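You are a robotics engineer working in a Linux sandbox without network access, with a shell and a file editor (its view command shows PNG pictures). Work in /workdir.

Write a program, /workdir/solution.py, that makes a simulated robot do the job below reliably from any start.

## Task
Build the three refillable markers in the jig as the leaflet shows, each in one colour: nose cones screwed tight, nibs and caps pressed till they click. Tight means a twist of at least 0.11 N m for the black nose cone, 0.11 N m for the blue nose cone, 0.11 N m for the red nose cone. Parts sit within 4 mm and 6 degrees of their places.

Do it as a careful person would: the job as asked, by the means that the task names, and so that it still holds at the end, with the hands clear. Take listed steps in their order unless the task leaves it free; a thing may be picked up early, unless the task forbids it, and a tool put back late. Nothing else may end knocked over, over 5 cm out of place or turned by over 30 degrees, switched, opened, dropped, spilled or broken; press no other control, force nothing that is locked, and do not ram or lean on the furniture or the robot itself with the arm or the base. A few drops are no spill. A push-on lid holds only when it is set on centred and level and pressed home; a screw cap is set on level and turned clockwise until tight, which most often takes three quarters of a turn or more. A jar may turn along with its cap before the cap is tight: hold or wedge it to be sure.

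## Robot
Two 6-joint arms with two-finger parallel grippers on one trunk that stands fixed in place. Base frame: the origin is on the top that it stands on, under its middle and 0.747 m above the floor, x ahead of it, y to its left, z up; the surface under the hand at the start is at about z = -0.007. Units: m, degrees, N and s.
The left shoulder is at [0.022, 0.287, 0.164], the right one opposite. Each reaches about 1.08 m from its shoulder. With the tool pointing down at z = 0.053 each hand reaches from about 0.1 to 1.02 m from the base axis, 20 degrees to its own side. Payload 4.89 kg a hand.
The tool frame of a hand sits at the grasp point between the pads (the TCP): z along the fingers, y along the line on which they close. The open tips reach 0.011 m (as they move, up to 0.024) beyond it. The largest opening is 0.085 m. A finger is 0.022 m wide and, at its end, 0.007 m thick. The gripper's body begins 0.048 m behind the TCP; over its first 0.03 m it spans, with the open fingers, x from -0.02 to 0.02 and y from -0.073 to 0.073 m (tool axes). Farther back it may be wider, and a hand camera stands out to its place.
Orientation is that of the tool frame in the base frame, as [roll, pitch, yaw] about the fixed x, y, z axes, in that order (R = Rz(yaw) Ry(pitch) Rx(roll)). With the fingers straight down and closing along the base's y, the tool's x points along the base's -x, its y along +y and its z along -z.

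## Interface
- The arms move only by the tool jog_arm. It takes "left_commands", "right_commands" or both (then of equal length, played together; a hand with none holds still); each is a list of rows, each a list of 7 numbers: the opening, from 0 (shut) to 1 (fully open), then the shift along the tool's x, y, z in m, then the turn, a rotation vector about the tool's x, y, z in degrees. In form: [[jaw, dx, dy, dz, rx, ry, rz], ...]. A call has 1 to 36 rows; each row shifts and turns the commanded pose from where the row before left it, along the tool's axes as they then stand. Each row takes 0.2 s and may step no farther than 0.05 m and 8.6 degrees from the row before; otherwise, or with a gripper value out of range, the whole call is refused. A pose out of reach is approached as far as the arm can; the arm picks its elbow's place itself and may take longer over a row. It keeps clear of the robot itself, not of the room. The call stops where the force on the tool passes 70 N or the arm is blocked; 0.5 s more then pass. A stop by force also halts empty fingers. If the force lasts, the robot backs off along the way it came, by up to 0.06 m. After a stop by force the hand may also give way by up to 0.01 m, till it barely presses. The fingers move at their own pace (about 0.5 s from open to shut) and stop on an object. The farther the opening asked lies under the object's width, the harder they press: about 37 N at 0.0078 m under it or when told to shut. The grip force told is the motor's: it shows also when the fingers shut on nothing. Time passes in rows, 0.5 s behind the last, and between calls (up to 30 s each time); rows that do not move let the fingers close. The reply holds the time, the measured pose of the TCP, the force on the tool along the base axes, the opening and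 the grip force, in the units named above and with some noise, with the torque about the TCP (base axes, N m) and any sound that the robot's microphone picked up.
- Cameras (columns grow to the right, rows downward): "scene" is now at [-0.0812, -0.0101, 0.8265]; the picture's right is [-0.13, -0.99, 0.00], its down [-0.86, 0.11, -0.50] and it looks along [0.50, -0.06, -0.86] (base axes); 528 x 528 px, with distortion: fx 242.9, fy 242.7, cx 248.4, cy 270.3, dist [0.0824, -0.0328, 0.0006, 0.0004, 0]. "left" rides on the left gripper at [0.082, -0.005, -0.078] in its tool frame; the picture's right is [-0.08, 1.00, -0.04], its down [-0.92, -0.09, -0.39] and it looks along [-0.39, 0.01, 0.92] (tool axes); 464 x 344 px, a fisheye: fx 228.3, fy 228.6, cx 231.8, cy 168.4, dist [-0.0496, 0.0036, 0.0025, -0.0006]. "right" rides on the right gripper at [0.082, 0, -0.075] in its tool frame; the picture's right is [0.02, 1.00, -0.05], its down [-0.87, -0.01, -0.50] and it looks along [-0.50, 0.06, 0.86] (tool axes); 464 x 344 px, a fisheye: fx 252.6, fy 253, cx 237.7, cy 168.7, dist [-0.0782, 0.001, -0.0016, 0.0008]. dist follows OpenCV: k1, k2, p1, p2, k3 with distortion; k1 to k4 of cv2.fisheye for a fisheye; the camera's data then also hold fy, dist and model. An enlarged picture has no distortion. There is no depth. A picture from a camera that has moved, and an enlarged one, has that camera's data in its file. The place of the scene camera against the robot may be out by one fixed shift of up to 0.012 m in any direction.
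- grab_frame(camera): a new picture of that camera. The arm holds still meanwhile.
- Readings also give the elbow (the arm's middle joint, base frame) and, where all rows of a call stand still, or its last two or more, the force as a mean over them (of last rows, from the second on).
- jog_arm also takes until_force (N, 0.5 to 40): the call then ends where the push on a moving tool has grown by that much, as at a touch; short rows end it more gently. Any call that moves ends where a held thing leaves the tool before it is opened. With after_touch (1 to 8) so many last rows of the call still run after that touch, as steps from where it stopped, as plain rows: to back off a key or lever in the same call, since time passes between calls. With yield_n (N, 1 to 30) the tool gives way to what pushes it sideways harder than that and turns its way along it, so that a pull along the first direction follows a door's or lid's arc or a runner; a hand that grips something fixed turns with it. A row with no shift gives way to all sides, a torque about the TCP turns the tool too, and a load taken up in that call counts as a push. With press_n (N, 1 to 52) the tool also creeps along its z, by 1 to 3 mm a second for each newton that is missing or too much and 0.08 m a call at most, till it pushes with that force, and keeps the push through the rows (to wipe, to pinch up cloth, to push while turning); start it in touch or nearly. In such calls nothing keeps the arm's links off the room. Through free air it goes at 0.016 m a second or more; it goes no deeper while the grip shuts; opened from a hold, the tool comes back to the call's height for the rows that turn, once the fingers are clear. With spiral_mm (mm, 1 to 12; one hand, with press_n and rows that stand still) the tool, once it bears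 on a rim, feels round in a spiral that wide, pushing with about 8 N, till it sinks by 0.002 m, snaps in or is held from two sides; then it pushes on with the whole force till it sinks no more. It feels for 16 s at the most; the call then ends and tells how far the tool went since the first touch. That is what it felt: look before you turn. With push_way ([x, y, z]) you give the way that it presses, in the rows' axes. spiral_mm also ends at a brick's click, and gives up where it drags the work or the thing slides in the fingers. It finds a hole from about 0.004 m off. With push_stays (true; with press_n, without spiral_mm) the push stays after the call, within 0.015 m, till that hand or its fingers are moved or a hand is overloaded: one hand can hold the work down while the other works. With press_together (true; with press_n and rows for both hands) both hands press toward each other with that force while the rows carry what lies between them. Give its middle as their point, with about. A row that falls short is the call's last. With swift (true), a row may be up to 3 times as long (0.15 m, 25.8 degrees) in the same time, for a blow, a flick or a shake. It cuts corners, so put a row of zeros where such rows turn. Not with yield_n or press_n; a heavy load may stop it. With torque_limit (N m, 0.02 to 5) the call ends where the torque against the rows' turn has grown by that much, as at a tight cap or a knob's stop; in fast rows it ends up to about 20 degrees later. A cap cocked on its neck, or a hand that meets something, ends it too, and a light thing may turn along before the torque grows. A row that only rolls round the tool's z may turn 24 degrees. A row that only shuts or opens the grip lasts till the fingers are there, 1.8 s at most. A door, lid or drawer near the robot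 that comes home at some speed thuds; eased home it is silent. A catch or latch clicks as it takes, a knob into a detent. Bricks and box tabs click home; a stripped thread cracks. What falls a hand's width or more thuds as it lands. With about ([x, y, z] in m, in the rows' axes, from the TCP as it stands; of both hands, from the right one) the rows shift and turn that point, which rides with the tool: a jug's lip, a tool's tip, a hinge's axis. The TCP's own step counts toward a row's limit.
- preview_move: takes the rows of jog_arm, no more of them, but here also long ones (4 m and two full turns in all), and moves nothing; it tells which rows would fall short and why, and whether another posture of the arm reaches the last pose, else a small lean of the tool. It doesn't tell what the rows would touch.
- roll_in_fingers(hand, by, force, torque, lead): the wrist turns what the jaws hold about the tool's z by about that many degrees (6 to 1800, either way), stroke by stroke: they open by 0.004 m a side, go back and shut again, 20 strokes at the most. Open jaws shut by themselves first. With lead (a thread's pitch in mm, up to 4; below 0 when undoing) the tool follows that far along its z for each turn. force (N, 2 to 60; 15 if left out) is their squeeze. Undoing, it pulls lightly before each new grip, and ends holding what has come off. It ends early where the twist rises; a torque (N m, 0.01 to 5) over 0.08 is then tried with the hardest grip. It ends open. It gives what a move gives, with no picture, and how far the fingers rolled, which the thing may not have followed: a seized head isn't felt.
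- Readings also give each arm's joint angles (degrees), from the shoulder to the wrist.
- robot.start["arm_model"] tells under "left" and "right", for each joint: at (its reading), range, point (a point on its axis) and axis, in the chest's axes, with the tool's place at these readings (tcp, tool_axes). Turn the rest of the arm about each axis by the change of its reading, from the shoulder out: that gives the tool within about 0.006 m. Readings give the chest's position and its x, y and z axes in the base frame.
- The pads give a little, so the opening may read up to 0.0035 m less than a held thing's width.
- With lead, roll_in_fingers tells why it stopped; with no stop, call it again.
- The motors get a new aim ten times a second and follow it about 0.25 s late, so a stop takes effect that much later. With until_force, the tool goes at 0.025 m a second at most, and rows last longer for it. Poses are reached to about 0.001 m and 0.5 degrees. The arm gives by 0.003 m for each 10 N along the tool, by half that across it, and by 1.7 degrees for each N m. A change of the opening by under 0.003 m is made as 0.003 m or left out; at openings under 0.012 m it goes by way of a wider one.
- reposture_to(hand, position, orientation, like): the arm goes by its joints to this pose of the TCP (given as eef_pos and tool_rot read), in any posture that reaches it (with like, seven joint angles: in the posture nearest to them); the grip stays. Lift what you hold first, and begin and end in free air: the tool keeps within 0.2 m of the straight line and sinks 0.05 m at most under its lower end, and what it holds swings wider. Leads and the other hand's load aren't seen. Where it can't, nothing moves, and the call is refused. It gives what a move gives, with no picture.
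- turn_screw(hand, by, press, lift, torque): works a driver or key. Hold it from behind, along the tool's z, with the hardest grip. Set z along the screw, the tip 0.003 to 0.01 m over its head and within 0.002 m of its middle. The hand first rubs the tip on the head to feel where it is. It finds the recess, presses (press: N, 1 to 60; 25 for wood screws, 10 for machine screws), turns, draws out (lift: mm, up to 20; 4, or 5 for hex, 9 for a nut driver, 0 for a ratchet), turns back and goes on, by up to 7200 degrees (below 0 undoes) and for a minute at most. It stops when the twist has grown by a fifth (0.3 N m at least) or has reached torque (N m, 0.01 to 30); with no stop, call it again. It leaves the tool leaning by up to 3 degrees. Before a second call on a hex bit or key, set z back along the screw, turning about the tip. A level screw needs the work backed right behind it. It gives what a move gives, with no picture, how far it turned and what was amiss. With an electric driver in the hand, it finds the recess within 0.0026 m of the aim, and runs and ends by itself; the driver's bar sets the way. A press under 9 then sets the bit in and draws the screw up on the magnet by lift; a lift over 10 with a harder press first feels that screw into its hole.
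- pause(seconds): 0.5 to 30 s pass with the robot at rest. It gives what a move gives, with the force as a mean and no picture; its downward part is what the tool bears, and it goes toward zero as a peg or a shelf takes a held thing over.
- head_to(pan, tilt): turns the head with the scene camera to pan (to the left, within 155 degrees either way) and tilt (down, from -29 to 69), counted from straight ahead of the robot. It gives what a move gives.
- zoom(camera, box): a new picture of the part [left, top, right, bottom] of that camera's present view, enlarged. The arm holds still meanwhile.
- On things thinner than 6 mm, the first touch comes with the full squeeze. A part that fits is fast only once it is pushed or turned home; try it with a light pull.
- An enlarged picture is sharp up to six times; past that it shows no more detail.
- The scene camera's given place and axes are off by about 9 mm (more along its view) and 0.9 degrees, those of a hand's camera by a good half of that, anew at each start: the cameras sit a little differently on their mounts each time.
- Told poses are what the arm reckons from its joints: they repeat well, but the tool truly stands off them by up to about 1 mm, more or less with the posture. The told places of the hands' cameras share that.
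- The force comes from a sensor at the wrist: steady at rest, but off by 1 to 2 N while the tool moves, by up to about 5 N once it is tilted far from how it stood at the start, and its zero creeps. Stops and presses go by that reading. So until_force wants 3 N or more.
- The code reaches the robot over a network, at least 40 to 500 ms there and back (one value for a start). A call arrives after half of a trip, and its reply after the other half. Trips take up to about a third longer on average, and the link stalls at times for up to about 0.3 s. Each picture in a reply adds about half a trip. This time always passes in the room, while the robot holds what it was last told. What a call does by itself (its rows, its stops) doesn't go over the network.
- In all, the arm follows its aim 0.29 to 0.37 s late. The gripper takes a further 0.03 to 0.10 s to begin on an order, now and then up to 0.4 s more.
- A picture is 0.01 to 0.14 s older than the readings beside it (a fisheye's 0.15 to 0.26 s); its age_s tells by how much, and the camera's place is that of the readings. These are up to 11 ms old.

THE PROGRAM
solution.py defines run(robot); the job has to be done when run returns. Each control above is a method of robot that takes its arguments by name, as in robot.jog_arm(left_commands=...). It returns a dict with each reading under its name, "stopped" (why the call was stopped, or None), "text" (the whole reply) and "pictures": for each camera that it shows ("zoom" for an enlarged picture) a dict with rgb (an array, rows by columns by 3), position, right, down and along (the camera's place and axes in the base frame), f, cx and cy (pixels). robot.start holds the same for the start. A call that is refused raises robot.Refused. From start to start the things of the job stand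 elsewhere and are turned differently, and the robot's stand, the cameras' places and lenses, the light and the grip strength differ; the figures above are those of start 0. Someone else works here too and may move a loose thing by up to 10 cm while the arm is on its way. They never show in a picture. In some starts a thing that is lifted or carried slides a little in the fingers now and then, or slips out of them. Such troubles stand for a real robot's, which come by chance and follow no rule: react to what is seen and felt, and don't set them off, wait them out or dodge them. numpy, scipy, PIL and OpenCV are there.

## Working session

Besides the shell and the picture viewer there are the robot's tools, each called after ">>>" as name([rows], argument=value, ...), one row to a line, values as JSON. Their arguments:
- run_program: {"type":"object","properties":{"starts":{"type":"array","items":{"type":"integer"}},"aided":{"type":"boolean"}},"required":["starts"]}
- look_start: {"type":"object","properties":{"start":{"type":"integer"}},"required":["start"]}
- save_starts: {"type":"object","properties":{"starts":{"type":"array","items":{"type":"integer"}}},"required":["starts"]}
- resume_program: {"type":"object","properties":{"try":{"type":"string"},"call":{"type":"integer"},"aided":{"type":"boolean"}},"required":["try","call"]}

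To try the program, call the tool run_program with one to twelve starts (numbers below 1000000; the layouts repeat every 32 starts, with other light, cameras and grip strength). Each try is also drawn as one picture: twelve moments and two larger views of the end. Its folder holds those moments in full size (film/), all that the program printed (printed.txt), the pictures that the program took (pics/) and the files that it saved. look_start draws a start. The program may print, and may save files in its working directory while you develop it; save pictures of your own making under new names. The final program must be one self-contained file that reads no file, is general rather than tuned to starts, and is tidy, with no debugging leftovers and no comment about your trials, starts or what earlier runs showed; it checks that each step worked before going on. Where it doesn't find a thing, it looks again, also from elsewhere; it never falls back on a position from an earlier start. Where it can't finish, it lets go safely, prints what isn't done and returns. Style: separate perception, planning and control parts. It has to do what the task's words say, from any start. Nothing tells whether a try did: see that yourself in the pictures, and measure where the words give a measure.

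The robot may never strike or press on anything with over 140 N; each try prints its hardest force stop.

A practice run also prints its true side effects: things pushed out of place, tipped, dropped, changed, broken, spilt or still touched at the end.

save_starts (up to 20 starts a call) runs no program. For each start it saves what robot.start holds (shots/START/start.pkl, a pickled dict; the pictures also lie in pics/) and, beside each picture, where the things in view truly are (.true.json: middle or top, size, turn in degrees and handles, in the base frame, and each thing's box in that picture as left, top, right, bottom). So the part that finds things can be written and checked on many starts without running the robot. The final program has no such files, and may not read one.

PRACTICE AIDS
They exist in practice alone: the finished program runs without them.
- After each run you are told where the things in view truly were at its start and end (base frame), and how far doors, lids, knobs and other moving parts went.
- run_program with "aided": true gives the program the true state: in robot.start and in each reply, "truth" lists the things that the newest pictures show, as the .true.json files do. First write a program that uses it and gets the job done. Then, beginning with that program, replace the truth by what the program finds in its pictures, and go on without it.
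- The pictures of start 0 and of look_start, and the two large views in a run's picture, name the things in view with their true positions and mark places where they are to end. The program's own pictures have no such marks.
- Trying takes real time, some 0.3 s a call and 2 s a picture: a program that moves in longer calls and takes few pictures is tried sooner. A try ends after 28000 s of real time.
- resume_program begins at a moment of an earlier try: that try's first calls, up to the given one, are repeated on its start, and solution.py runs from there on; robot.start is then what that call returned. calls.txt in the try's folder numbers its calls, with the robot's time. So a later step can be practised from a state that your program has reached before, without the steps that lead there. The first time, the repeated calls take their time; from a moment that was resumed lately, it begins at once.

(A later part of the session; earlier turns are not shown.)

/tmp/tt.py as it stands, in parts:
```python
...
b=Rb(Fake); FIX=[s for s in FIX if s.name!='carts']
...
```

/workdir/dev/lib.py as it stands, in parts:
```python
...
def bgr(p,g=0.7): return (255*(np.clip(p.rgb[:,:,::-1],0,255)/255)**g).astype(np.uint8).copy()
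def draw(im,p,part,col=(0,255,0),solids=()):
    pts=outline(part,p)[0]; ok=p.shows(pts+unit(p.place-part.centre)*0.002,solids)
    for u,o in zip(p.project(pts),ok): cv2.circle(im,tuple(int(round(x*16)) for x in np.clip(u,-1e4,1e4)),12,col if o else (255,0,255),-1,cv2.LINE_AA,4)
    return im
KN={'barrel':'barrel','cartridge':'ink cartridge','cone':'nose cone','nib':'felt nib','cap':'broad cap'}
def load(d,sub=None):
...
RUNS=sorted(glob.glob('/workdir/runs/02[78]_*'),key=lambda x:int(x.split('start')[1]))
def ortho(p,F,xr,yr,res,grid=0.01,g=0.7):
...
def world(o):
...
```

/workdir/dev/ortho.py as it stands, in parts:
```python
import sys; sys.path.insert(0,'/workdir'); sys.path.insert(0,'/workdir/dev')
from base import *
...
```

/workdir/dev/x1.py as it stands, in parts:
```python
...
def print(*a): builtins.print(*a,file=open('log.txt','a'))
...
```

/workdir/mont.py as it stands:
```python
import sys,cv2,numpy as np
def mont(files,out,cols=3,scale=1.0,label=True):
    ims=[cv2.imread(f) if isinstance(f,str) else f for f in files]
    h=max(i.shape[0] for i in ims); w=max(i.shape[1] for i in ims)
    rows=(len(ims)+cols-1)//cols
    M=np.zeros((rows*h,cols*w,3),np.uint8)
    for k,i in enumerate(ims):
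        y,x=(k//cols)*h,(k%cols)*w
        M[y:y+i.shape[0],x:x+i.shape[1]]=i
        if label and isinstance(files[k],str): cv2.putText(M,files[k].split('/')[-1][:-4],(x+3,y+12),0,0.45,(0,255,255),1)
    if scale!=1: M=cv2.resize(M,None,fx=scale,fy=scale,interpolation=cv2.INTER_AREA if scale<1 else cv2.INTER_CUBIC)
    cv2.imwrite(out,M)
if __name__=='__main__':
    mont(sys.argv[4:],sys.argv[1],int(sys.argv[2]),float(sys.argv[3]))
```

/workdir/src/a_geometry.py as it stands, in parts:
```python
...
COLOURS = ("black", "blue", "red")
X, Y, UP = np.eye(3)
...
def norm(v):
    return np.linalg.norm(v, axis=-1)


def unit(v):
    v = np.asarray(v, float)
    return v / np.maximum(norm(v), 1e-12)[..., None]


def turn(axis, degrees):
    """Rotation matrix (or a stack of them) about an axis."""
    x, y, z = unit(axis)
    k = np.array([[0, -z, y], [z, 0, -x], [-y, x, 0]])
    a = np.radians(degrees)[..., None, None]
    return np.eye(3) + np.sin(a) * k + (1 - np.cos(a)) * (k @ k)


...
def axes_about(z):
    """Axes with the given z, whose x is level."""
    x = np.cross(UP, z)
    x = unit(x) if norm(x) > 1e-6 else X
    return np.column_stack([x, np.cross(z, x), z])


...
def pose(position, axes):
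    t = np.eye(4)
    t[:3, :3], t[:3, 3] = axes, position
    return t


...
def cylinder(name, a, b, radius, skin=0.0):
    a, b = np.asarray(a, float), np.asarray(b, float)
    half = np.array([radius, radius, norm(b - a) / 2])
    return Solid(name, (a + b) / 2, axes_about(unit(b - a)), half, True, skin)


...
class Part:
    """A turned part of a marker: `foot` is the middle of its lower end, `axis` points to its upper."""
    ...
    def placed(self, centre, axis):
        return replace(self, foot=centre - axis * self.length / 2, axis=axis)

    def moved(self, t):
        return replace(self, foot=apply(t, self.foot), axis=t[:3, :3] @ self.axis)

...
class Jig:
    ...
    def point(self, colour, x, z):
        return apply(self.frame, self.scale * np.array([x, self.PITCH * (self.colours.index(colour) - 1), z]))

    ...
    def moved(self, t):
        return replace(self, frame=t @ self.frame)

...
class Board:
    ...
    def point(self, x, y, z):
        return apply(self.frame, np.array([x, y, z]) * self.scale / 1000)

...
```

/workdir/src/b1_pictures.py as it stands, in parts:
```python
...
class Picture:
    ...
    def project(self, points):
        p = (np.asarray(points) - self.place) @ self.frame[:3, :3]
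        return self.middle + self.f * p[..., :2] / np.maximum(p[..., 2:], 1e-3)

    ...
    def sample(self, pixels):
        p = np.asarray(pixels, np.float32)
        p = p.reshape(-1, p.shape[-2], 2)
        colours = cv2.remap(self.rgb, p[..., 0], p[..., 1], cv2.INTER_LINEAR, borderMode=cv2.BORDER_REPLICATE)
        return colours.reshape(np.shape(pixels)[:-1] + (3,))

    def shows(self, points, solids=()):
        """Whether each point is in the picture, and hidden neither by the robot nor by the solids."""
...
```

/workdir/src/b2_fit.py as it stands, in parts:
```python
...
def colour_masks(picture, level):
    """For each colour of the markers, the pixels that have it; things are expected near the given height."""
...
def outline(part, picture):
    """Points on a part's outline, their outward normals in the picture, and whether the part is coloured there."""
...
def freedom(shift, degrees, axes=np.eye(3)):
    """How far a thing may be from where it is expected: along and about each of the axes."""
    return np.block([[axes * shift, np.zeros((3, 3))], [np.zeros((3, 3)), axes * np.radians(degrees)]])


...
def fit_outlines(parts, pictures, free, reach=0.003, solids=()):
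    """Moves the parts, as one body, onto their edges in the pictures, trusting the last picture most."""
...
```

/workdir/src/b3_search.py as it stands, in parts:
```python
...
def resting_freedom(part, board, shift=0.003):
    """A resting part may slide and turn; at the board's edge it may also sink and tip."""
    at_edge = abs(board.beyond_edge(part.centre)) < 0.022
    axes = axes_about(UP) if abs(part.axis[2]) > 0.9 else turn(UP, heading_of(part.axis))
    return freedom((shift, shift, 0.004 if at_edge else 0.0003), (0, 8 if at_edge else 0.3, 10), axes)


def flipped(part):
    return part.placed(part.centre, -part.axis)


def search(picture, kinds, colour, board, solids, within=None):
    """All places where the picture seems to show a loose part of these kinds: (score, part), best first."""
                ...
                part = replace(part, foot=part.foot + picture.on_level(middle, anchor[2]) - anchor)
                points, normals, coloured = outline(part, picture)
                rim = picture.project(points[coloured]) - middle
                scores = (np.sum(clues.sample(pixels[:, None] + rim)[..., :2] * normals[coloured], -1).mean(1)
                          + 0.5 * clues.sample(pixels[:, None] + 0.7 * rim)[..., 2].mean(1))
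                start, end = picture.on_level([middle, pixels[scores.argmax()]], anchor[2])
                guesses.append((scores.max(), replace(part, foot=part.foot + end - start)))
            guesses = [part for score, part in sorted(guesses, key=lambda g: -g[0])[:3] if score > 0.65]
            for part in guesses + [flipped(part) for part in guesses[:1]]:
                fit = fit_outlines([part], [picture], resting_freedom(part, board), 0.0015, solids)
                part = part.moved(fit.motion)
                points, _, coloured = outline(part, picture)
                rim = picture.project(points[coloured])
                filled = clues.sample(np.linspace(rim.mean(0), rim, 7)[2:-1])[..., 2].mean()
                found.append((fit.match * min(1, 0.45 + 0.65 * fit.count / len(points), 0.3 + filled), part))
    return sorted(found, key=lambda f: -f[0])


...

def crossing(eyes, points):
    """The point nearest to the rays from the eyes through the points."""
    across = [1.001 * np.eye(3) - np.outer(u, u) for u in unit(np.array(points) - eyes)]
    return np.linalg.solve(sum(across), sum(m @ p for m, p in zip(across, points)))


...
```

View /workdir/v/a.png

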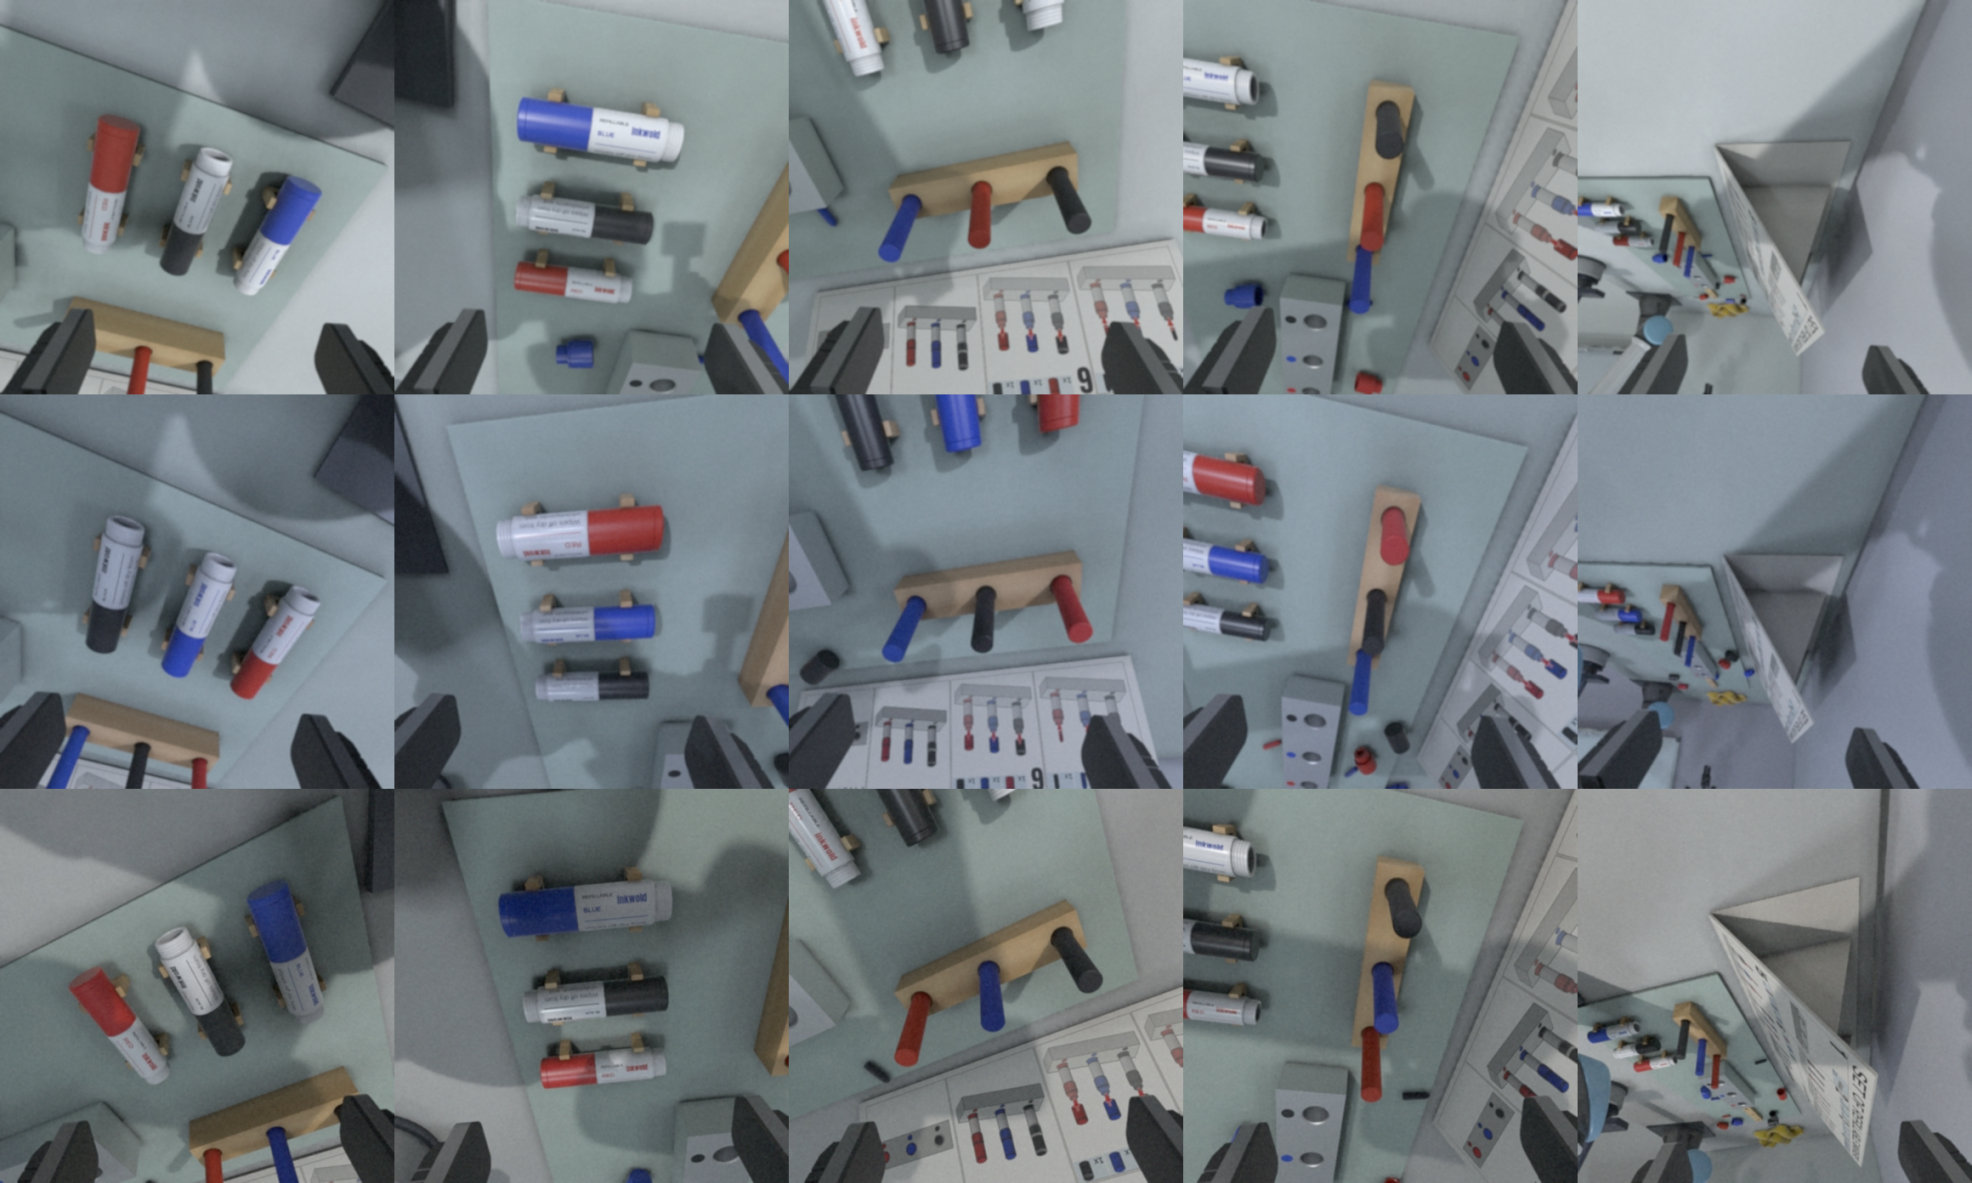

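```bash
cd /workdir && cat dev/e12.py | cut -c1-260; for r in 021 022; do echo == $r; cut -c1-330 runs/${r}_start0/printed.txt | head -24; done
```

```text
def run(robot):
    b=Rb(robot); H=np.array([0.3706,-0.1128,0]); h='right'; N=('red nose cone','red barrel')
    b.zat('left',H+UP*0.11,0.04)
    b.by(h,UP*0.012); brief(b,h,'unload',*N); b.grip(h,0.032)
    b.go(h,pose(H+UP*0.2268,tool_axes(185+65)))
    R=tool_axes(5,50); G=pose(H+UP*0.062+R[:,2]*(0.006-0.024),R)
    sp=b.space
    def space(hh):
        s=sp(hh); s.solids=[x for x in s.solids]
        for x in s.solids:
            if x.name in('hand','finger','camera'): x.skin-=0.015
        return s
    b.space=space
    print(b.space('left').gap_at([G,shifted(G,-direction(-175)*0.04)]))
    b.go('left',shifted(G,-R[:,2]*0.035),0.045); b.by('left',R[:,2]*0.035,step=0.005,until_force=5); brief(b,'left','at',*N)
    b.grip('left',0); brief(b,'left','hold',*N); b.by(h,-UP*0.08,still=2); b.grip(h,0); brief(b,h,'grip',*N)
    b.zat('left',H+UP*0.09,0.06);  b.zat('right',H+UP*0.11,0.05)
    for st in range(4):
        for i in range(10):
            b.jog(h,[[0,0,0,0,0,0,1.5]]*2+[[0]*7]*2); brief(b,h,i,*N)
            if abs(b.last[h+'_ft_torque'][2])>0.3 or b.last['stopped']: return
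        b.grip(h,0.03); b.jog(h,[[0.03/0.085,0,0,0,0,0,-10]]*3); b.grip(h,0)
== 021
grip t 193.3 [0.3699, -0.1136, 0.1537] roll -159.8 F [0.09, -0.54, 0.65] M [0.08, -0.01, 0.02] w 0.0197 36.8 [(-66.0, 0, [0.101, 0.14]), (6.0, 0, [0.009, 0.105])] []
turn t 198.9 [0.3699, -0.1132, 0.1516] roll 160.2 F [-0.2, -0.3, 12.5] M [-0.05, 0.02, 0.02] w 0.0197 36.5 [(-26.0, 0, [0.1, 0.138]), (3.0, 0, [0.009, 0.104])] []
back t 203.8 [0.3693, -0.1132, 0.1467] roll -159.9 F [0.1, -0.5, -0.3] M [0.06, 0.0, -0.01] w 0.0323 0.0 [(-26.0, 0, [0.1, 0.138]), (2.0, 0, [0.009, 0.105])] []
grip t 205.4 [0.3698, -0.113, 0.1497] roll -159.9 F [-0.09, -0.49, 5.86] M [0.07, -0.01, 0.01] w 0.0201 37.5 [(-28.0, 1, [0.099, 0.138]), (2.0, 1, [0.009, 0.105])] []
turn t 211.8 [0.3705, -0.1132, 0.1473] roll 160.2 F [-1.3, -0.6, 14.9] M [-0.03, 0.14, 0.03] w 0.0201 36.8 [(12.0, 0, [0.098, 0.136]), (-2.0, 0, [0.009, 0.104])] []
back t 216.8 [0.3701, -0.1135, 0.1461] roll -159.6 F [1.1, 1.4, 6.9] M [0.12, 0.01, -0.02] w 0.0333 1.1 [(-51.0, 2, [0.099, 0.139]), (11.0, 2, [0.009, 0.105])] []
grip t 218.2 [0.3708, -0.1135, 0.1493] roll -159.7 F [1.44, 0.53, 12.9] M [0.06, -0.05, -0.01] w 0.0201 36.3 [(-50.0, 1, [0.099, 0.138]), (12.0, 1, [0.009, 0.105])] []
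turn t 225.5 [0.37, -0.1132, 0.1475] roll 160.0 F [0.4, 0.6, 14.7] M [0.01, 0.16, 0.03] w 0.0201 36.9 [(-9.0, 2, [0.097, 0.137]), (4.0, 2, [0.009, 0.105])] []
back t 230.3 [0.3693, -0.1133, 0.1432] roll -159.8 F [0.1, -0.2, 0.2] M [0.03, 0.01, 0.0] w 0.032 0.1 [(-9.0, 0, [0.098, 0.136]), (5.0, 0, [0.009, 0.105])] []
grip t 232.1 [0.3693, -0.1134, 0.1433] roll -159.8 F [0.15, -0.32, 0.23] M [0.02, 0.01, 0.01] w 0.0269 36.3 [(-9.0, 0, [0.098, 0.136]), (5.0, 0, [0.009, 0.105])] []
turn t 239.4 [0.3705, -0.1131, 0.1411] roll 160.0 F [-1.0, -1.0, 12.9] M [0.04, 0.19, 0.03] w 0.0269 36.6 [(31.0, 0, [0.096, 0.134]), (1.0, 0, [0.009, 0.104])] []
back t 244.4 [0.3695, -0.1136, 0.1366] roll -159.8 F [0.2, 0.0, -0.1] M [0.0, 0.03, 0.0] w 0.032 0.0 [(31.0, 0, [0.096, 0.134]), (0.0, 0, [0.009, 0.105])] []
grip t 245.8 [0.3695, -0.1137, 0.1366] roll -159.8 F [0.23, -0.1, 0.08] M [-0.06, 0.03, 0.0] w 0.0279 37.0 [(31.0, 1, [0.096, 0.135]), (0.0, 0, [0.009, 0.105])] []
turn t 251.8 [0.3704, -0.1133, 0.1349] roll 56.5 F [0.2, 0.1, 1.3] M [-0.02, -0.01, 0.04] w 0.0279 37.1 [(175.0, 0, [0.095, 0.133]), (-7.0, 0, [0.009, 0.105])] ['stopped in row 16 (right hand): the torque grew by the amount asked; the commanded pose is now the measured one']
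tight0.15 t 256.0 [0.3719, -0.1132, 0.1202] roll 56.9 F [0.0, -0.7, 1.4] M [0.09, -0.01, 0.01] w 0.0272 37.0 [(166.0, 1, [0.095, 0.134]), (-7.0, 1, [0.009, 0.105])] ['stopped in row 11 (right hand): the torque grew by the amount asked; the commanded pose is now the measured one']
tight0.18 t 259.4 [0.373, -0.114, 0.116] roll 65.7 F [-1.1, -1.1, 3.0] M [-0.12, 0.02, 0.0] w 0.0272 36.8 [(157.0, 2, [0.095, 0.134]), (-13.0, 2, [0.009, 0.105])] ['stopped in row 11 (right hand): the torque grew by the amount asked; the commanded pose is now the measured one']
tight0.22 t 262.5 [0.3737, -0.1144, 0.1154] roll 69.7 F [-0.4, -1.0, 3.3] M [-0.08, 0.05, -0.01] w 0.0272 36.8 [(154.0, 2, [0.095, 0.134]), (-13.0, 2, [0.009, 0.105])] ['stopped in row 11 (right hand): the torque grew by the amount asked; the commanded pose is now the measured one']
tight0.26 t 265.7 [0.3734, -0.1145, 0.1152] roll 77.6 F [-0.7, -1.2, 2.3] M [-0.06, -0.03, -0.03] w 0.0272 37.1 [(146.0, 2, [0.095, 0.134]), (-16.0, 2, [0.009, 0.105])] ['stopped in row 11 (right hand): the torque grew by the amount asked; the commanded pose is now the measured one']
tight0.3 t 268.7 [0.374, -0.1148, 0.1148] roll 79.6 F [-1.1, -1.5, 3.0] M [-0.06, 0.01, -0.02] w 0.0272 36.5 [(144.0, 3, [0.095, 0.134]), (-18.0, 3, [0.009, 0.105])] ['stopped in row 11 (right hand): the torque grew by the amount asked; the commanded pose is now the measured one']
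off t 272.1 [0.3739, -0.1148, 0.1543] roll 79.3 F [0.4, -0.1, -0.1] M [0.02, 0.06, 0.0] w 0.0401 0.1 [(144.0, 0, [0.095, 0.133]), (-18.0, 0, [0.009, 0.105])] []
down real 189 t 285.0 [0.5734, -0.3152, 0.0208] [-179.9, -30.2, -105.1] F [0.0, -0.6, 0.6] M [0.09, -0.01, 0.02] w 0.0252 0.1 []
[ 0.5737 -0.3152  0.0208]
grip real 191 t 287.1 [0.5734, -0.315, 0.0211] [-179.9, -30.2, -105.1] F [0.1, -0.5, 1.7] M [0.13, -0.02, 0.02] w 0.0 28.1 []
up real 192 t 289.1 [0.5732, -0.315, 0.0702] [-179.9, -30.1, -105.1] F [0.1, -1.1, -0.1] M [0.1, 0.01, -0.01] w 0.0 28.2 []
== 022
FAR real 179 t 273.9 [0.4087, -0.1486, 0.1288] [-179.2, 0.6, 139.2] F [0.2, -0.6, -0.3] M [0.07, 0.02, 0.0] w 0.0167 0.1 ['stopped in row 4 (right hand): the held thing left the tool; the commanded pose is now the measured one']
0 tip centre [ 0.4089 -0.1497  0.061 ] [0.0, -0.2, 0.1]
15 tip centre [ 0.52   -0.259   0.0043] [-0.7, -0.2, 0.2]
30 tip centre [ 0.5205 -0.2604  0.0072] [-0.6, -0.6, 0.0]
Traceback (most recent call last):
  File "solution.py", line 588, in run
    b.go(h,G,0.016); b.by(h,-UP*0.04,step=0.002,until_force=4); b.by(h,UP*0.002); b.by(h,-UP*0.006,step=0.0005,until_force=3); T=b.T(h); print(tilt,'tip centre',T[:3,3]+T[:3,2]*0.024,b.last[h+'_ft_force'])
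    ~~~~^^^^^^^^^^^
  File "solution.py", line 533, in go
    if r is None: raise Exception(f'no route {sp.gap_at([s.T(h),B])} {sp.arm.posture(B)}')
                  ^^^^^^^^^^^^^^^^^^^^^^^^^^^^^^^^^^^^^^^^^^^^^^^^^^^^^^^^^^^^^^^^^^^^^^^^
Exception: no route [ 0.0299 -0.011 ] [[ 0.537  -0.26    0.042  44.9772  1.6172 -1.6178]]
```

```bash
cd /workdir && cat dev/e14.py | cut -c1-300; cat dev/e15.py | cut -c1-300; for r in 023 024; do echo == $r; cut -c1-260 runs/${r}_start0/printed.txt | head -30; done
```

```text
def run(robot):
    b=Rb(robot); H=np.array([0.3698,-0.1135,0]); h='right'
    b.extra=[cylinder('m',H,H+UP*0.133,0.015)]; N=('red felt nib','red nose cone')
    b.by(h,UP*0.04)
    p=lying('nib','red',[0.5672,-0.3393,-0.002],75)
    G=grasp_pose(p,80,0.026,0.0018,True,0.0095)
    b.go(h,shifted(G,UP*0.05),0.022); b.zat(h,p.centre,0.04); b.by(h,-UP*0.05,step=0.005,until_force=4); b.show(h,'down'); print(G[:3,3])
    assert norm(b.T(h)[:3,3]-G[:3,3])<0.002
    b.grip(h,0); b.show(h,'grip'); b.by(h,UP*0.05); b.show(h,'up')
    held=p.moved(np.linalg.inv(G)); P=place_pose(held,H+UP*0.137,140)
    b.go(h,shifted(P,UP*0.03)); b.by(h,-UP*0.03,still=2); b.show(h,'hover'); print(held.moved(b.T(h)).centre)
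    b.zat(h,H+UP*0.14,0.03); b.zat('left',H+UP*0.14,0.03); b.tr(*N)
    b.by(h,-UP*0.02,step=0.001,until_force=4); brief(b,h,'touch',*N);  print(held.moved(b.T(h)).foot)
    b.zat(h,H+UP*0.14,0.03); b.zat('left',H+UP*0.14,0.03); b.tr(*N)
    for i in range(5):
        b.by(h,-UP*0.001,step=0.0005,still=2); brief(b,h,'push',*N)
    b.by(h,UP*0.003,still=1); b.grip(h,0.025); b.by(h,UP*0.04); b.zat('left',H+UP*0.14,0.03); b.tr(*N)
def run(robot):
    b=Rb(robot); H=np.array([0.3698,-0.1135,0]); h='right'
    b.extra=[cylinder('m',H,H+UP*0.133,0.015),cylinder('m',H,H+UP*0.153,0.005)]; N=('red broad cap','red felt nib','red nose cone')
    p=lying('cap','red',[0.5055,-0.163,0.015],222)
    G=grasp_pose(p,60,0.022,0.006,False,0.027)
    b.go(h,shifted(G,UP*0.05),0.042); b.zat(h,p.centre,0.04); b.by(h,-UP*0.05,step=0.005,until_force=4); b.show(h,'down'); print(G[:3,3])
    assert norm(b.T(h)[:3,3]-G[:3,3])<0.002
    b.grip(h,0); b.show(h,'grip'); b.by(h,UP*0.05); b.show(h,'up')
    held=p.moved(np.linalg.inv(G)); P=place_pose(held,H+UP*0.157,140)
    b.go(h,shifted(P,UP*0.03)); b.by(h,-UP*0.03,still=2); b.show(h,'hover'); print(held.moved(b.T(h)).centre)
    b.zat(h,H+UP*0.155,0.045); b.zat('left',H+UP*0.15,0.04); b.tr(*N)
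    b.by(h,-UP*0.04,step=0.002,until_force=4); brief(b,h,'touch',*N);  print(held.moved(b.T(h)).foot)
    b.zat(h,H+UP*0.14,0.04); b.zat('left',H+UP*0.14,0.04); b.tr(*N)
    b.grip(h,0.042); b.by(h,UP*0.06)
    b.go(h,pose(H+UP*0.2,tool_axes(30)),0.012);  b.by(h,-UP*0.03,step=0.002,until_force=4); brief(b,h,'touch',*N)
    for i in range(12):
        b.by(h,-UP*0.001,step=0.0005,still=2); brief(b,h,'push',*N)
        if 'snap' in b.last['text'] or 'click' in b.last['text']: print({k:v for k,v in b.last.items() if k not in ('text','truth')}); break
    b.by(h,UP*0.04); b.zat('left',H+UP*0.14,0.03); b.tr(*N)
== 023
down real 7 t 282.5 [0.5711, -0.3255, 0.0199] [-179.8, 9.8, 75.0] F [0.2, 0.0, 0.0] M [-0.02, 0.02, 0.01] w 0.0221 0.0 []
[ 0.5707 -0.3261  0.0202]
grip real 8 t 284.5 [0.571, -0.3254, 0.0198] [-179.8, 9.8, 75.0] F [0.1, -0.2, 0.0] M [0.02, 0.0, 0.01] w 0.0085 36.7 []
up real 10 t 286.6 [0.5707, -0.3255, 0.0704] [-179.8, 9.8, 75.0] F [0.2, -0.3, -0.6] M [0.01, 0.03, -0.02] w 0.0085 36.2 []
hover real 21 t 299.8 [0.3869, -0.128, 0.1673] [178.7, -79.8, 141.4] F [-1.6, 0.2, -1.6] M [0.22, 0.07, -0.08] w 0.0085 37.5 []
[ 0.37   -0.1138  0.1535]
   TRUTH red felt nib [0.37, -0.114, 0.153] 1 125.0 [0.136, 0.169]
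   TRUTH red nose cone [0.37, -0.113, 0.114] 0 144.0 [0.095, 0.133]
touch t 305.2 [0.3868, -0.1277, 0.1525] roll 8.3 F [-1.6, -0.1, 0.6] M [0.2, 0.05, -0.13] w 0.0085 36.7 [(125.0, 1, [0.121, 0.154]), (145.0, 0, [0.095, 0.133])] ["stopped in row 17 (right hand): the force on the tool changed by as much as was asked; the comman
[ 0.3699 -0.1135  0.1226]
   TRUTH red felt nib [0.37, -0.114, 0.137] 1 125.0 [0.121, 0.154]
   TRUTH red nose cone [0.37, -0.113, 0.114] 0 145.0 [0.095, 0.133]
push t 308.0 [0.3869, -0.1277, 0.1522] roll 8.0 F [-1.63, -0.06, 3.3] M [0.26, 0.11, -0.12] w 0.0085 36.4 [(125.0, 1, [0.121, 0.154]), (145.0, 0, [0.095, 0.133])] []
push t 309.8 [0.387, -0.1278, 0.152] roll 7.9 F [-1.61, -0.14, 7.55] M [0.29, 0.16, -0.11] w 0.0085 37.2 [(125.0, 1, [0.121, 0.153]), (145.0, 0, [0.095, 0.133])] []
push t 311.6 [0.3871, -0.1278, 0.1515] roll 7.8 F [-1.54, -0.13, 11.16] M [0.36, 0.25, -0.08] w 0.0085 36.8 [(125.0, 1, [0.121, 0.153]), (145.0, 0, [0.095, 0.133])] []
push t 313.4 [0.3871, -0.1278, 0.1515] roll 7.8 F [-1.56, -0.12, 11.48] M [0.37, 0.26, -0.1] w 0.0085 37.1 [(125.0, 1, [0.121, 0.153]), (145.0, 0, [0.095, 0.133])] []
push t 315.3 [0.3868, -0.1277, 0.1507] roll 7.7 F [-0.39, -0.19, 15.1] M [0.48, 0.32, -0.11] w 0.0085 36.9 [(125.0, 1, [0.12, 0.152]), (144.0, 0, [0.095, 0.133])] ['heard: snap']
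   TRUTH red felt nib [0.37, -0.113, 0.136] 0 125.0 [0.12, 0.153]
   TRUTH red nose cone [0.37, -0.113, 0.114] 0 144.0 [0.095, 0.133]
== 024
down real 58 t 336.2 [0.4972, -0.1704, 0.031] [180.0, -30.3, 42.1] F [0.5, 0.8, -0.6] M [-0.04, 0.03, -0.01] w 0.0425 0.1 []
[ 0.4971 -0.1706  0.0304]
grip real 60 t 337.8 [0.4972, -0.1704, 0.0311] [180.0, -30.3, 42.1] F [0.5, 0.4, -0.1] M [0.0, 0.01, 0.02] w 0.0265 37.1 []
up real 63 t 339.8 [0.4974, -0.1704, 0.0801] [180.0, -30.3, 42.1] F [0.8, 0.1, -1.0] M [0.06, 0.04, 0.03] w 0.0265 36.8 []
hover real 81 t 357.8 [0.3811, -0.1234, 0.1888] [179.9, 59.7, -40.3] F [-2.1, -0.1, -1.3] M [0.16, -0.08, -0.14] w 0.0258 36.7 []
[ 0.3694 -0.1135  0.1774]
   TRUTH red broad cap [0.369, -0.113, 0.178] 1 -26.0 [0.158, 0.198]
   TRUTH red felt nib [0.37, -0.113, 0.136] 0 125.0 [0.12, 0.153]
   TRUTH red nose cone [0.37, -0.113, 0.114] 0 144.0 [0.095, 0.133]
touch t 363.9 [0.3816, -0.1232, 0.153] roll -154.4 F [-0.9, -0.1, 0.1] M [0.16, 0.02, -0.07] w 0.0258 36.5 [(-26.0, 1, [0.122, 0.162]), (126.0, 0, [0.12, 0.153]), (145.0, 0, [0.095, 0.133])] ["stopped in row 20 (right hand): the force on the tool changed by as
[ 0.37   -0.1134  0.122 ]
   TRUTH red broad cap [0.369, -0.113, 0.142] 1 -26.0 [0.122, 0.162]
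   TRUTH red felt nib [0.369, -0.113, 0.136] 0 126.0 [0.12, 0.153]
   TRUTH red nose cone [0.369, -0.113, 0.114] 0 145.0 [0.095, 0.133]
touch t 381.6 [0.3699, -0.1128, 0.1853] roll -3.1 F [0.4, 0.0, 1.4] M [-0.01, 0.05, 0.0] w 0.0122 0.0 [(-26.0, 0, [0.122, 0.161]), (126.0, 0, [0.12, 0.152]), (145.0, 0, [0.095, 0.133])] ["stopped in row 10 (right hand): the force on the tool changed by as much
push t 383.4 [0.3701, -0.1134, 0.1852] roll -3.2 F [0.2, 0.0, 2.88] M [0.04, 0.05, 0.01] w 0.0122 0.1 [(-26.0, 0, [0.122, 0.161]), (126.0, 0, [0.12, 0.152]), (145.0, 0, [0.095, 0.133])] []
push t 385.2 [0.3703, -0.1133, 0.1851] roll -3.2 F [0.13, -0.09, 5.14] M [0.0, 0.04, 0.0] w 0.0122 0.0 [(-26.0, 0, [0.122, 0.161]), (126.0, 0, [0.12, 0.152]), (145.0, 0, [0.095, 0.133])] []
push t 387.0 [0.3698, -0.113, 0.1849] roll -3.1 F [0.31, -0.13, 7.38] M [0.02, 0.06, 0.01] w 0.0122 0.0 [(-26.0, 0, [0.122, 0.161]), (126.0, 0, [0.12, 0.152]), (145.0, 0, [0.095, 0.133])] []
push t 388.8 [0.3702, -0.1125, 0.1849] roll -3.1 F [0.05, -0.08, 9.91] M [-0.01, 0.03, 0.0] w 0.0122 0.0 [(-26.0, 0, [0.122, 0.161]), (126.0, 0, [0.12, 0.152]), (145.0, 0, [0.095, 0.133])] []
push t 390.6 [0.3698, -0.113, 0.1848] roll -3.1 F [0.22, -0.07, 11.83] M [-0.01, 0.08, 0.0] w 0.0122 0.1 [(-26.0, 0, [0.122, 0.161]), (126.0, 0, [0.12, 0.152]), (145.0, 0, [0.095, 0.133])] []
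push t 392.4 [0.3698, -0.113, 0.1848] roll -3.1 F [0.26, -0.06, 12.2] M [-0.02, 0.03, 0.01] w 0.0122 0.0 [(-26.0, 0, [0.122, 0.161]), (126.0, 0, [0.12, 0.152]), (145.0, 0, [0.095, 0.133])] []
push t 394.3 [0.3707, -0.1126, 0.1847] roll -3.1 F [-0.23, -0.41, 14.67] M [0.02, 0.03, 0.0] w 0.0122 0.0 [(-26.0, 0, [0.122, 0.161]), (126.0, 0, [0.12, 0.152]), (145.0, 0, [0.095, 0.133])] []
push t 396.1 [0.3707, -0.1129, 0.1846] roll -3.2 F [-0.16, -0.34, 17.1] M [0.04, 0.0, 0.0] w 0.0122 0.1 [(-26.0, 0, [0.122, 0.161]), (126.0, 0, [0.12, 0.152]), (145.0, 0, [0.095, 0.133])] []
push t 397.9 [0.3711, -0.1124, 0.1844] roll -3.1 F [-0.36, -0.77, 19.54] M [0.07, 0.0, 0.01] w 0.0122 0.1 [(-26.0, 0, [0.122, 0.161]), (126.0, 0, [0.12, 0.152]), (145.0, 0, [0.095, 0.133])] []
push t 399.7 [0.3713, -0.1127, 0.1843] roll -3.1 F [-0.42, -0.76, 21.98] M [0.04, 0.01, 0.01] w 0.0122 0.2 [(-26.0, 0, [0.122, 0.161]), (126.0, 0, [0.12, 0.152]), (145.0, 0, [0.095, 0.133])] []
push t 401.5 [0.3708, -0.1127, 0.1841] roll -3.1 F [-0.25, -0.75, 24.17] M [0.02, -0.01, 0.01] w 0.0122 0.6 [(-26.0, 0, [0.121, 0.161]), (126.0, 0, [0.12, 0.152]), (145.0, 0, [0.095, 0.133])] []
push t 403.3 [0.371, -0.1128, 0.1832] roll -3.1 F [-0.52, -0.63, 24.54] M [0.0, 0.05, 0.01] w 0.0122 0.8 [(-26.0, 0, [0.121, 0.16]), (126.0, 0, [0.12, 0.152]), (145.0, 0, [0.095, 0.133])] ['heard: snap']
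{'stopped': None, 'time_s': 403.3, 'left_eef_pos': [0.254, 0.0245, 0.1732], 'left_tool_rot': [-179.9, 19.9, 129.9], 'left_ft_force': [0.1, -0.3, 0.8], 'left_mean force': [0.08, -0.38, 0.62], 'left_ft_torque': [0.08, 0.04, 0.0], 'left_gripper_width': 0.0853, 'l
   TRUTH red broad cap [0.37, -0.112, 0.141] 0 -26.0 [0.121, 0.16]
   TRUTH red felt nib [0.37, -0.112, 0.136] 0 126.0 [0.12, 0.153]
```

```bash
cd /workdir && tail -1 runs/024_start0/printed.txt | cut -c1-100; grep -a "^{'stopped" runs/024_start0/printed.txt | cut -c1-1500; cat dev/e11.py | cut -c1-300; grep -ah "stopped\|spiral\|felt" runs/01*/printed.txt runs/00*/printed.txt | grep -ao "\['[a-z][^]]*\]$" | sed 's/[0-9.]\+/N/g' | sort | uniq -c | sort -rn | cut -c1-260 | head -14
```

```text
   TRUTH red nose cone [0.37, -0.112, 0.114] 0 145.0 [0.095, 0.133]
{'stopped': None, 'time_s': 403.3, 'left_eef_pos': [0.254, 0.0245, 0.1732], 'left_tool_rot': [-179.9, 19.9, 129.9], 'left_ft_force': [0.1, -0.3, 0.8], 'left_mean force': [0.08, -0.38, 0.62], 'left_ft_torque': [0.08, 0.04, 0.0], 'left_gripper_width': 0.0853, 'left_finger_force': 0.2, 'left_joint angles': [45.1, -11.9, 0.0, 134.8, 142.7, 88.2, -4.7], 'left_elbow': [-0.007, 0.477, 0.5801], 'right_eef_pos': [0.371, -0.1128, 0.1832], 'right_tool_rot': [179.9, 0.4, -150.1], 'right_ft_force': [-0.3, -0.6, 24.7], 'right_mean force': [-0.52, -0.63, 24.54], 'right_ft_torque': [0.0, 0.05, 0.01], 'right_gripper_width': 0.0122, 'right_finger_force': 0.8, 'right_joint angles': [26.7, -5.7, 0.0, 120.2, 114.9, 89.9, -3.1], 'right_elbow': [0.0189, -0.4327, 0.587], "right joints allow a turn about the tool's z of": [170.0, -170.0], 'chest position': [-0.0001, -0.0, 0.1638], 'chest axes': [[1.0, 0.0, 0.0003], [0.0, 1.0, -0.0001], [-0.0003, 0.0001, 1.0]], 'head pan, tilt': [-7.3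, 59.7], 'heard': 'snap', 'pictures': {}}
def run(robot):
    b=Rb(robot); H=np.array([0.371,-0.1125,0]); h='right'; N=('red nose cone','red barrel')
    b.zat('left',H+UP*0.11,0.04)
    b.by(h,UP*0.011); brief(b,h,'unload',*N); b.grip(h,0.04)
    q=b.arm[h].posture(pose(H+UP*0.1465,tool_axes(0)))[0]; q[5]=160; G=b.arm[h].solve(q)[0][0]
    b.go(h,G); b.grip(h,0); brief(b,h,'grip',*N)
    b.still(h,6,press_n=30,push_stays=True); brief(b,h,'press',*N)
    for i in range(32):
        b.jog(h,[[0,0,0,0,0,0,2.5]]*4+[[0]*7]*2,press_n=30,push_stays=True); brief(b,h,i,*N)
        if abs(b.last[h+'_ft_torque'][2])>0.6 or b.last['stopped']: break
    b.zat('left',H+UP*0.11,0.04); b.tr(*N)
     12 ['stopped', 'text', 'every row is in reach', 'truth', 'pictures']
      4 ['stopped in row N (left hand): the force on the tool changed by as much as was asked; the commanded pose now li']
      2 ['stopped', 'text', 'right hand would fall short', 'truth', 'pictures']
      2 ['stopped in row N (right hand): the force on the tool changed by as much as was asked; the commanded pose now ']
      1 ['stops so far: N, the hardest at N N', 'stopped in row N (right hand): the force on the tool passed its limit at N N (the readings are from after the']
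      1 ['stopped in row N (right hand): the force on the tool changed by as much as was asked; the commanded pose now l']
      1 ['stopped in row N (left hand): the held thing left the tool; the commanded pose is now the measured one']
      1 ['stopped in row N (left hand): the force on the tool changed by as much as was asked; the commanded pose now l']
```

```bash
cd /workdir && grep -aoh "the commanded pose now l[^']*" runs/*/printed.txt runs/*/calls.txt | sort | uniq -c | head -5; grep -ah "spiral" runs/*/calls.txt | cut -c1-400 | head -4; grep -al "spiral" runs/*/calls.txt | head -3; grep -n spiral dev/e*.py | cut -c1-250; grep -ah "until_force" runs/024*/calls.txt | tail -2 | cut -c1-500
```

```text
      2 the commanded pose now l
      4 the commanded pose now li
     11 the commanded pose now lies on the row
dev/e3.py:29:    b.press(h,10,5,spiral_mm=5); b.show(h,'spiral')
```

```bash
cd /workdir; grep -ah "^spiral" runs/*/printed.txt | cut -c1-600; grep -ah "now lies on" runs/*/printed.txt | head -1 | cut -c1-600; tail -3 runs/024_start0/calls.txt | cut -c1-400; sed -n 20,32p dev/e3.py | cut -c1-250
```

```text
spiral t 105.3 [0.3729, -0.1288, 0.073] [-179.1, 60.4, -78.7] F [-0.9, 0.4, -0.6] M [0.2, -0.05, -0.07] w 0.0241 36.6 ['the right tool went since the first touch: [-0.0013, -0.0006, -0.0308]', 'stopped in row 5 (right hand): it sank and bears again, or is held from two sides; the commanded pose is now the measured one'] | stopped: stopped in row 5 (right hand): it sank and bears again, or is held from two sides; the commanded pose is now the measured one
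insert t 43.6 [0.3722, -0.1287, 0.0729] [-179.5, 60.8, -79.7] F [-0.4, -0.1, -0.4] M [0.24, -0.04, -0.04] w 0.0241 36.5 ["stopped in row 15 (right hand): the force on the tool changed by as much as was asked; the commanded pose now lies on the row's line, as far along as the tool got"] | stopped: stopped in row 15 (right hand): the force on the tool changed by as much as was asked; the commanded pose now lies on the row's line, as far along as the tool got
160 403.3 s jog_arm
161 405.1 s jog_arm
162 405.5 s zoom
    b.by(h,UP*0.004,still=3); b.show(h,'4mm up')
    for d in (X,X,X,-X*3,-X,-X,-X,3*X,Y,Y,Y,-3*Y,-Y,-Y,-Y,3*Y):
        b.by(h,d*0.0007,still=3); b.show(h,str(d))
    b.zat('left',HOLE['red']+UP*0.02,0.06); b.tr('red barrel','marker jig')
    # off-centre trials
    for off in (0.001,0.002,0.003):
        b.by(h,[0,0,P[2,3]-b.T(h)[2,3]],still=2); b.follow(h,[shifted(P,X*off)]*3); b.show(h,f'off {off}')
        b.by(h,-UP*0.05,step=0.003,until_force=5); b.show(h,'insert')
        b.zat('left',HOLE['red']+UP*0.02,0.06); b.tr('red barrel','marker jig')
    b.press(h,10,5,spiral_mm=5); b.show(h,'spiral')
    b.zat('left',HOLE['red']+UP*0.02,0.06); b.tr('red barrel','marker jig')
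    b.grip(h,0.045); b.show(h,'open')
    b.by(h,-b.T(h)[:3,2]*0.06); b.zat('left',HOLE['red']+UP*0.02,0.06); b.tr('red barrel','marker jig')
```

```bash
cd /workdir && python3 - <<'E'
import re
s=open('src/b3_search.py').read()
i=s.index('def crossing')
s=s[:i]+'''def racked(kind, colour, board):
    """The ways in which a barrel may lie in the cradles, or a cartridge stand in the rack."""
    part = Part(kind, colour, board.scale, UP, UP)
    if kind == "cartridge":
        return [replace(part, foot=board.point(board.RACK_X, y, board.RACK_FLOOR)) for y in board.SLOTS]
    return [part.placed(board.point(board.CRADLE_X, y, board.CRADLE_Z), way * board.frame[:3, 0])
            for y in board.SLOTS for way in (1, -1) if kind == "barrel"]


def filled(part, picture, level, solids=()):
    """The share of the part's coloured face that has its colour in the picture."""
    points, _, coloured = outline(part, picture)
    face = np.linspace(points[coloured].mean(0), points[coloured], 7)[2:-1].reshape(-1, 3)
    face = face[picture.shows(face + unit(picture.place - part.centre) * 0.002, solids)]
    columns, rows = np.rint(picture.project(face)).astype(int).T
    return colour_masks(picture, level)[part.colour][rows, columns].sum() / max(len(face), 40)


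def assess(part, pictures, free, board, solids, reach=0.002):
    """Fits a guess to the pictures: (score, part)."""
    fit = fit_outlines([part], pictures, free, reach, solids)
    part = part.moved(fit.motion)
    colour = np.mean([filled(part, picture, board.frame[2, 3] + 0.008, solids) for picture in pictures])
    return fit.match * min(1, 0.45 + fit.count / (85 * len(pictures)), 0.3 + colour), part


def locate(part, pictures, board, solids):
    """Where close pictures show a loose part that is expected about here: (score, part)."""
    near = cylinder("", part.centre - UP, part.centre + UP, 0.015 + part.length / 2)
    guesses = [part, flipped(part)]
    for picture in pictures:
        guesses += [guess for _, guess in search(picture, [part.kind], part.colour, board, solids, near)[:2]]
    score, best = max((assess(guess, pictures, resting_freedom(guess, board), board, solids, 0.003) for guess in guesses),
                      key=lambda found: found[0])
    propped = [assess(guess, pictures, freedom(0.004, 10), board, solids, 0.004) for guess in (best, flipped(best))]
    return max([(score, best)] + [(score - 0.12, guess) for score, guess in propped], key=lambda found: found[0])


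def hollowness(part, picture):
    """How much darker the middle of the end that faces the camera is than its rim, and how squarely it faces it."""
    facing = part.axis @ unit(picture.place - part.centre)
    middle = part.top if facing > 0 else part.foot
    around = turn(part.axis, np.arange(0, 360, 10)) @ axes_about(part.axis)[:, 0] * part.radius
    light = np.log(picture.sample(picture.project(middle + np.multiply.outer([0.2, 0.4, 0.6, 0.87], around))).min(-1) + 4)
    return np.median(light[3]) - np.percentile(light[:3], 30), part.axis @ unit(picture.place - middle)
'''
s=s.replace('''            for part in guesses + [flipped(part) for part in guesses[:1]]:
                fit = fit_outlines([part], [picture], resting_freedom(part, board), 0.0015, solids)
                part = part.moved(fit.motion)
                points, _, coloured = outline(part, picture)
                rim = picture.project(points[coloured])
                filled = clues.sample(np.linspace(rim.mean(0), rim, 7)[2:-1])[..., 2].mean()
                found.append((fit.match * min(1, 0.45 + 0.65 * fit.count / len(points), 0.3 + filled), part))
''','''            found += [assess(part, [picture], resting_freedom(part, board), board, solids, 0.0015)
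                      for part in guesses + [flipped(part) for part in guesses[:1]]]
''')
open('src/b3_search.py','w').write(s)
E
cat > /tmp/t2.py <<'E'
import sys; sys.path.insert(0,'/workdir/dev')
from lib import *
ims=[]; out={}; SV=pickle.load(open('/tmp/survey.pkl','rb')); bad=[]
for d in RUNS:
    o=world(load(d)); B=o['board']; S=o['solids']; t=time.time(); line=d[-7:]
    for c in COLOURS:
        for k in ('cone','cap','nib'):
            n=c+' '+KN[k]; tc=np.array(o['truth'][n]['centre']); P=[l['p'] for l in o['log'] if l['tag']==n]
            if len(P)<1: line+=' NONE'; continue
            sc,q=locate(Part(k,c,B.scale,*SV[d,c,k]),P,B,S); out[d,c,k]=(q.foot,q.axis)
            s2=assess(flipped(q),P,resting_freedom(q,B),B,S)[0]
            line+=' |%.1f t%d %d/%d'%(norm(q.centre-tc)*1000,round(90-q.lean),sc*100,s2*100)
            if sc<0.6 or norm(q.centre-tc)>0.002: bad+=[draw(bgr(p),p,q,solids=S) for p in P]
            if k=='cap':
                for p in P:
                    h,f=hollowness(q,p); m=q.top if f>0 else q.foot
                    if abs(f)<0.2: continue
                    im=ortho(p,pose(m,axes_about(q.axis)*[1,-1,-1]),(-0.016,0.016),(-0.016,0.016),0.0003,0,0.45)
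                    cv2.putText(im,'%.2f %.2f'%(h,f),(2,12),0,0.4,(0,255,255)); ims.append((h,im))
    print(line,'%.1fs'%(time.time()-t))
mont([i for c,i in sorted(ims,key=lambda x:x[0])],'v/a.png',12,1); pickle.dump(out,open('/tmp/close.pkl','wb')); mont(bad,'v/b.png',6,0.6)
E
python3 /tmp/t2.py
```

```text
_start1 |0.8 t-1 81/40 |0.7 t0 58/53 |1.3 t8 38/35 |1.0 t0 79/34 |0.9 t0 86/81 |0.5 t0 69/44 |0.7 t0 89/34 |0.4 t0 85/78 |0.4 t0 96/72 11.1s
_start2 |0.3 t1 79/34 |0.8 t-1 71/66 |0.4 t0 66/41 |0.4 t0 81/31 |0.5 t0 64/64 |0.7 t0 91/68 |0.6 t0 83/28 |0.5 t2 88/85 |0.6 t0 96/69 11.8s
_start4 |1.4 t0 85/42 |1.0 t0 81/80 |2.0 t1 61/46 |1.1 t0 89/34 |0.9 t0 88/84 |1.4 t0 89/65 |1.5 t0 86/34 |1.2 t0 96/92 |1.3 t0 98/72 11.9s
_start5 |2.1 t0 79/37 |1.0 t0 75/73 |0.8 t0 63/54 |1.2 t0 81/34 |1.3 t0 79/76 |0.8 t0 89/64 |1.0 t0 89/35 |1.4 t0 83/78 |0.2 t0 94/70 11.7s
_start6 |0.8 t0 66/30 |0.7 t0 78/75 |0.9 t0 89/61 |0.9 t0 79/27 |0.2 t0 72/67 |0.6 t0 93/68 |0.7 t0 89/29 |0.5 t0 94/86 |0.4 t0 97/72 12.0s
start11 |0.7 t-1 90/44 |0.6 t0 80/73 |0.7 t0 71/56 |0.7 t0 86/33 |0.5 t0 87/79 |0.5 t0 89/66 |0.4 t0 86/38 |0.7 t0 91/90 |0.7 t0 96/73 11.8s
start13 |1.2 t0 83/43 |1.2 t2 87/86 |0.2 t0 82/59 |0.9 t0 81/28 |0.6 t0 88/81 |0.5 t0 82/59 |0.6 t0 93/28 |0.9 t2 94/91 |0.7 t0 86/68 12.0s
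start19 |0.6 t0 82/32 |0.8 t0 70/68 |0.5 t0 67/45 |0.4 t0 79/32 |0.1 t0 83/80 |0.8 t0 85/60 |0.4 t0 86/35 |0.7 t2 93/90 |0.3 t0 94/66 11.3s
start22 |0.6 t0 72/38 |0.3 t0 72/65 |1.1 t0 58/49 |1.2 t0 91/37 |0.6 t0 86/80 |0.2 t0 80/58 |0.2 t0 89/34 |0.4 t0 87/82 |0.7 t0 96/67 11.6s
start27 |0.6 t0 78/27 |0.8 t0 81/78 |0.9 t0 42/36 |0.5 t0 78/32 |0.7 t0 87/80 |1.0 t0 80/56 |0.5 t0 93/30 |1.1 t2 85/81 |0.6 t0 96/72 11.7s
```

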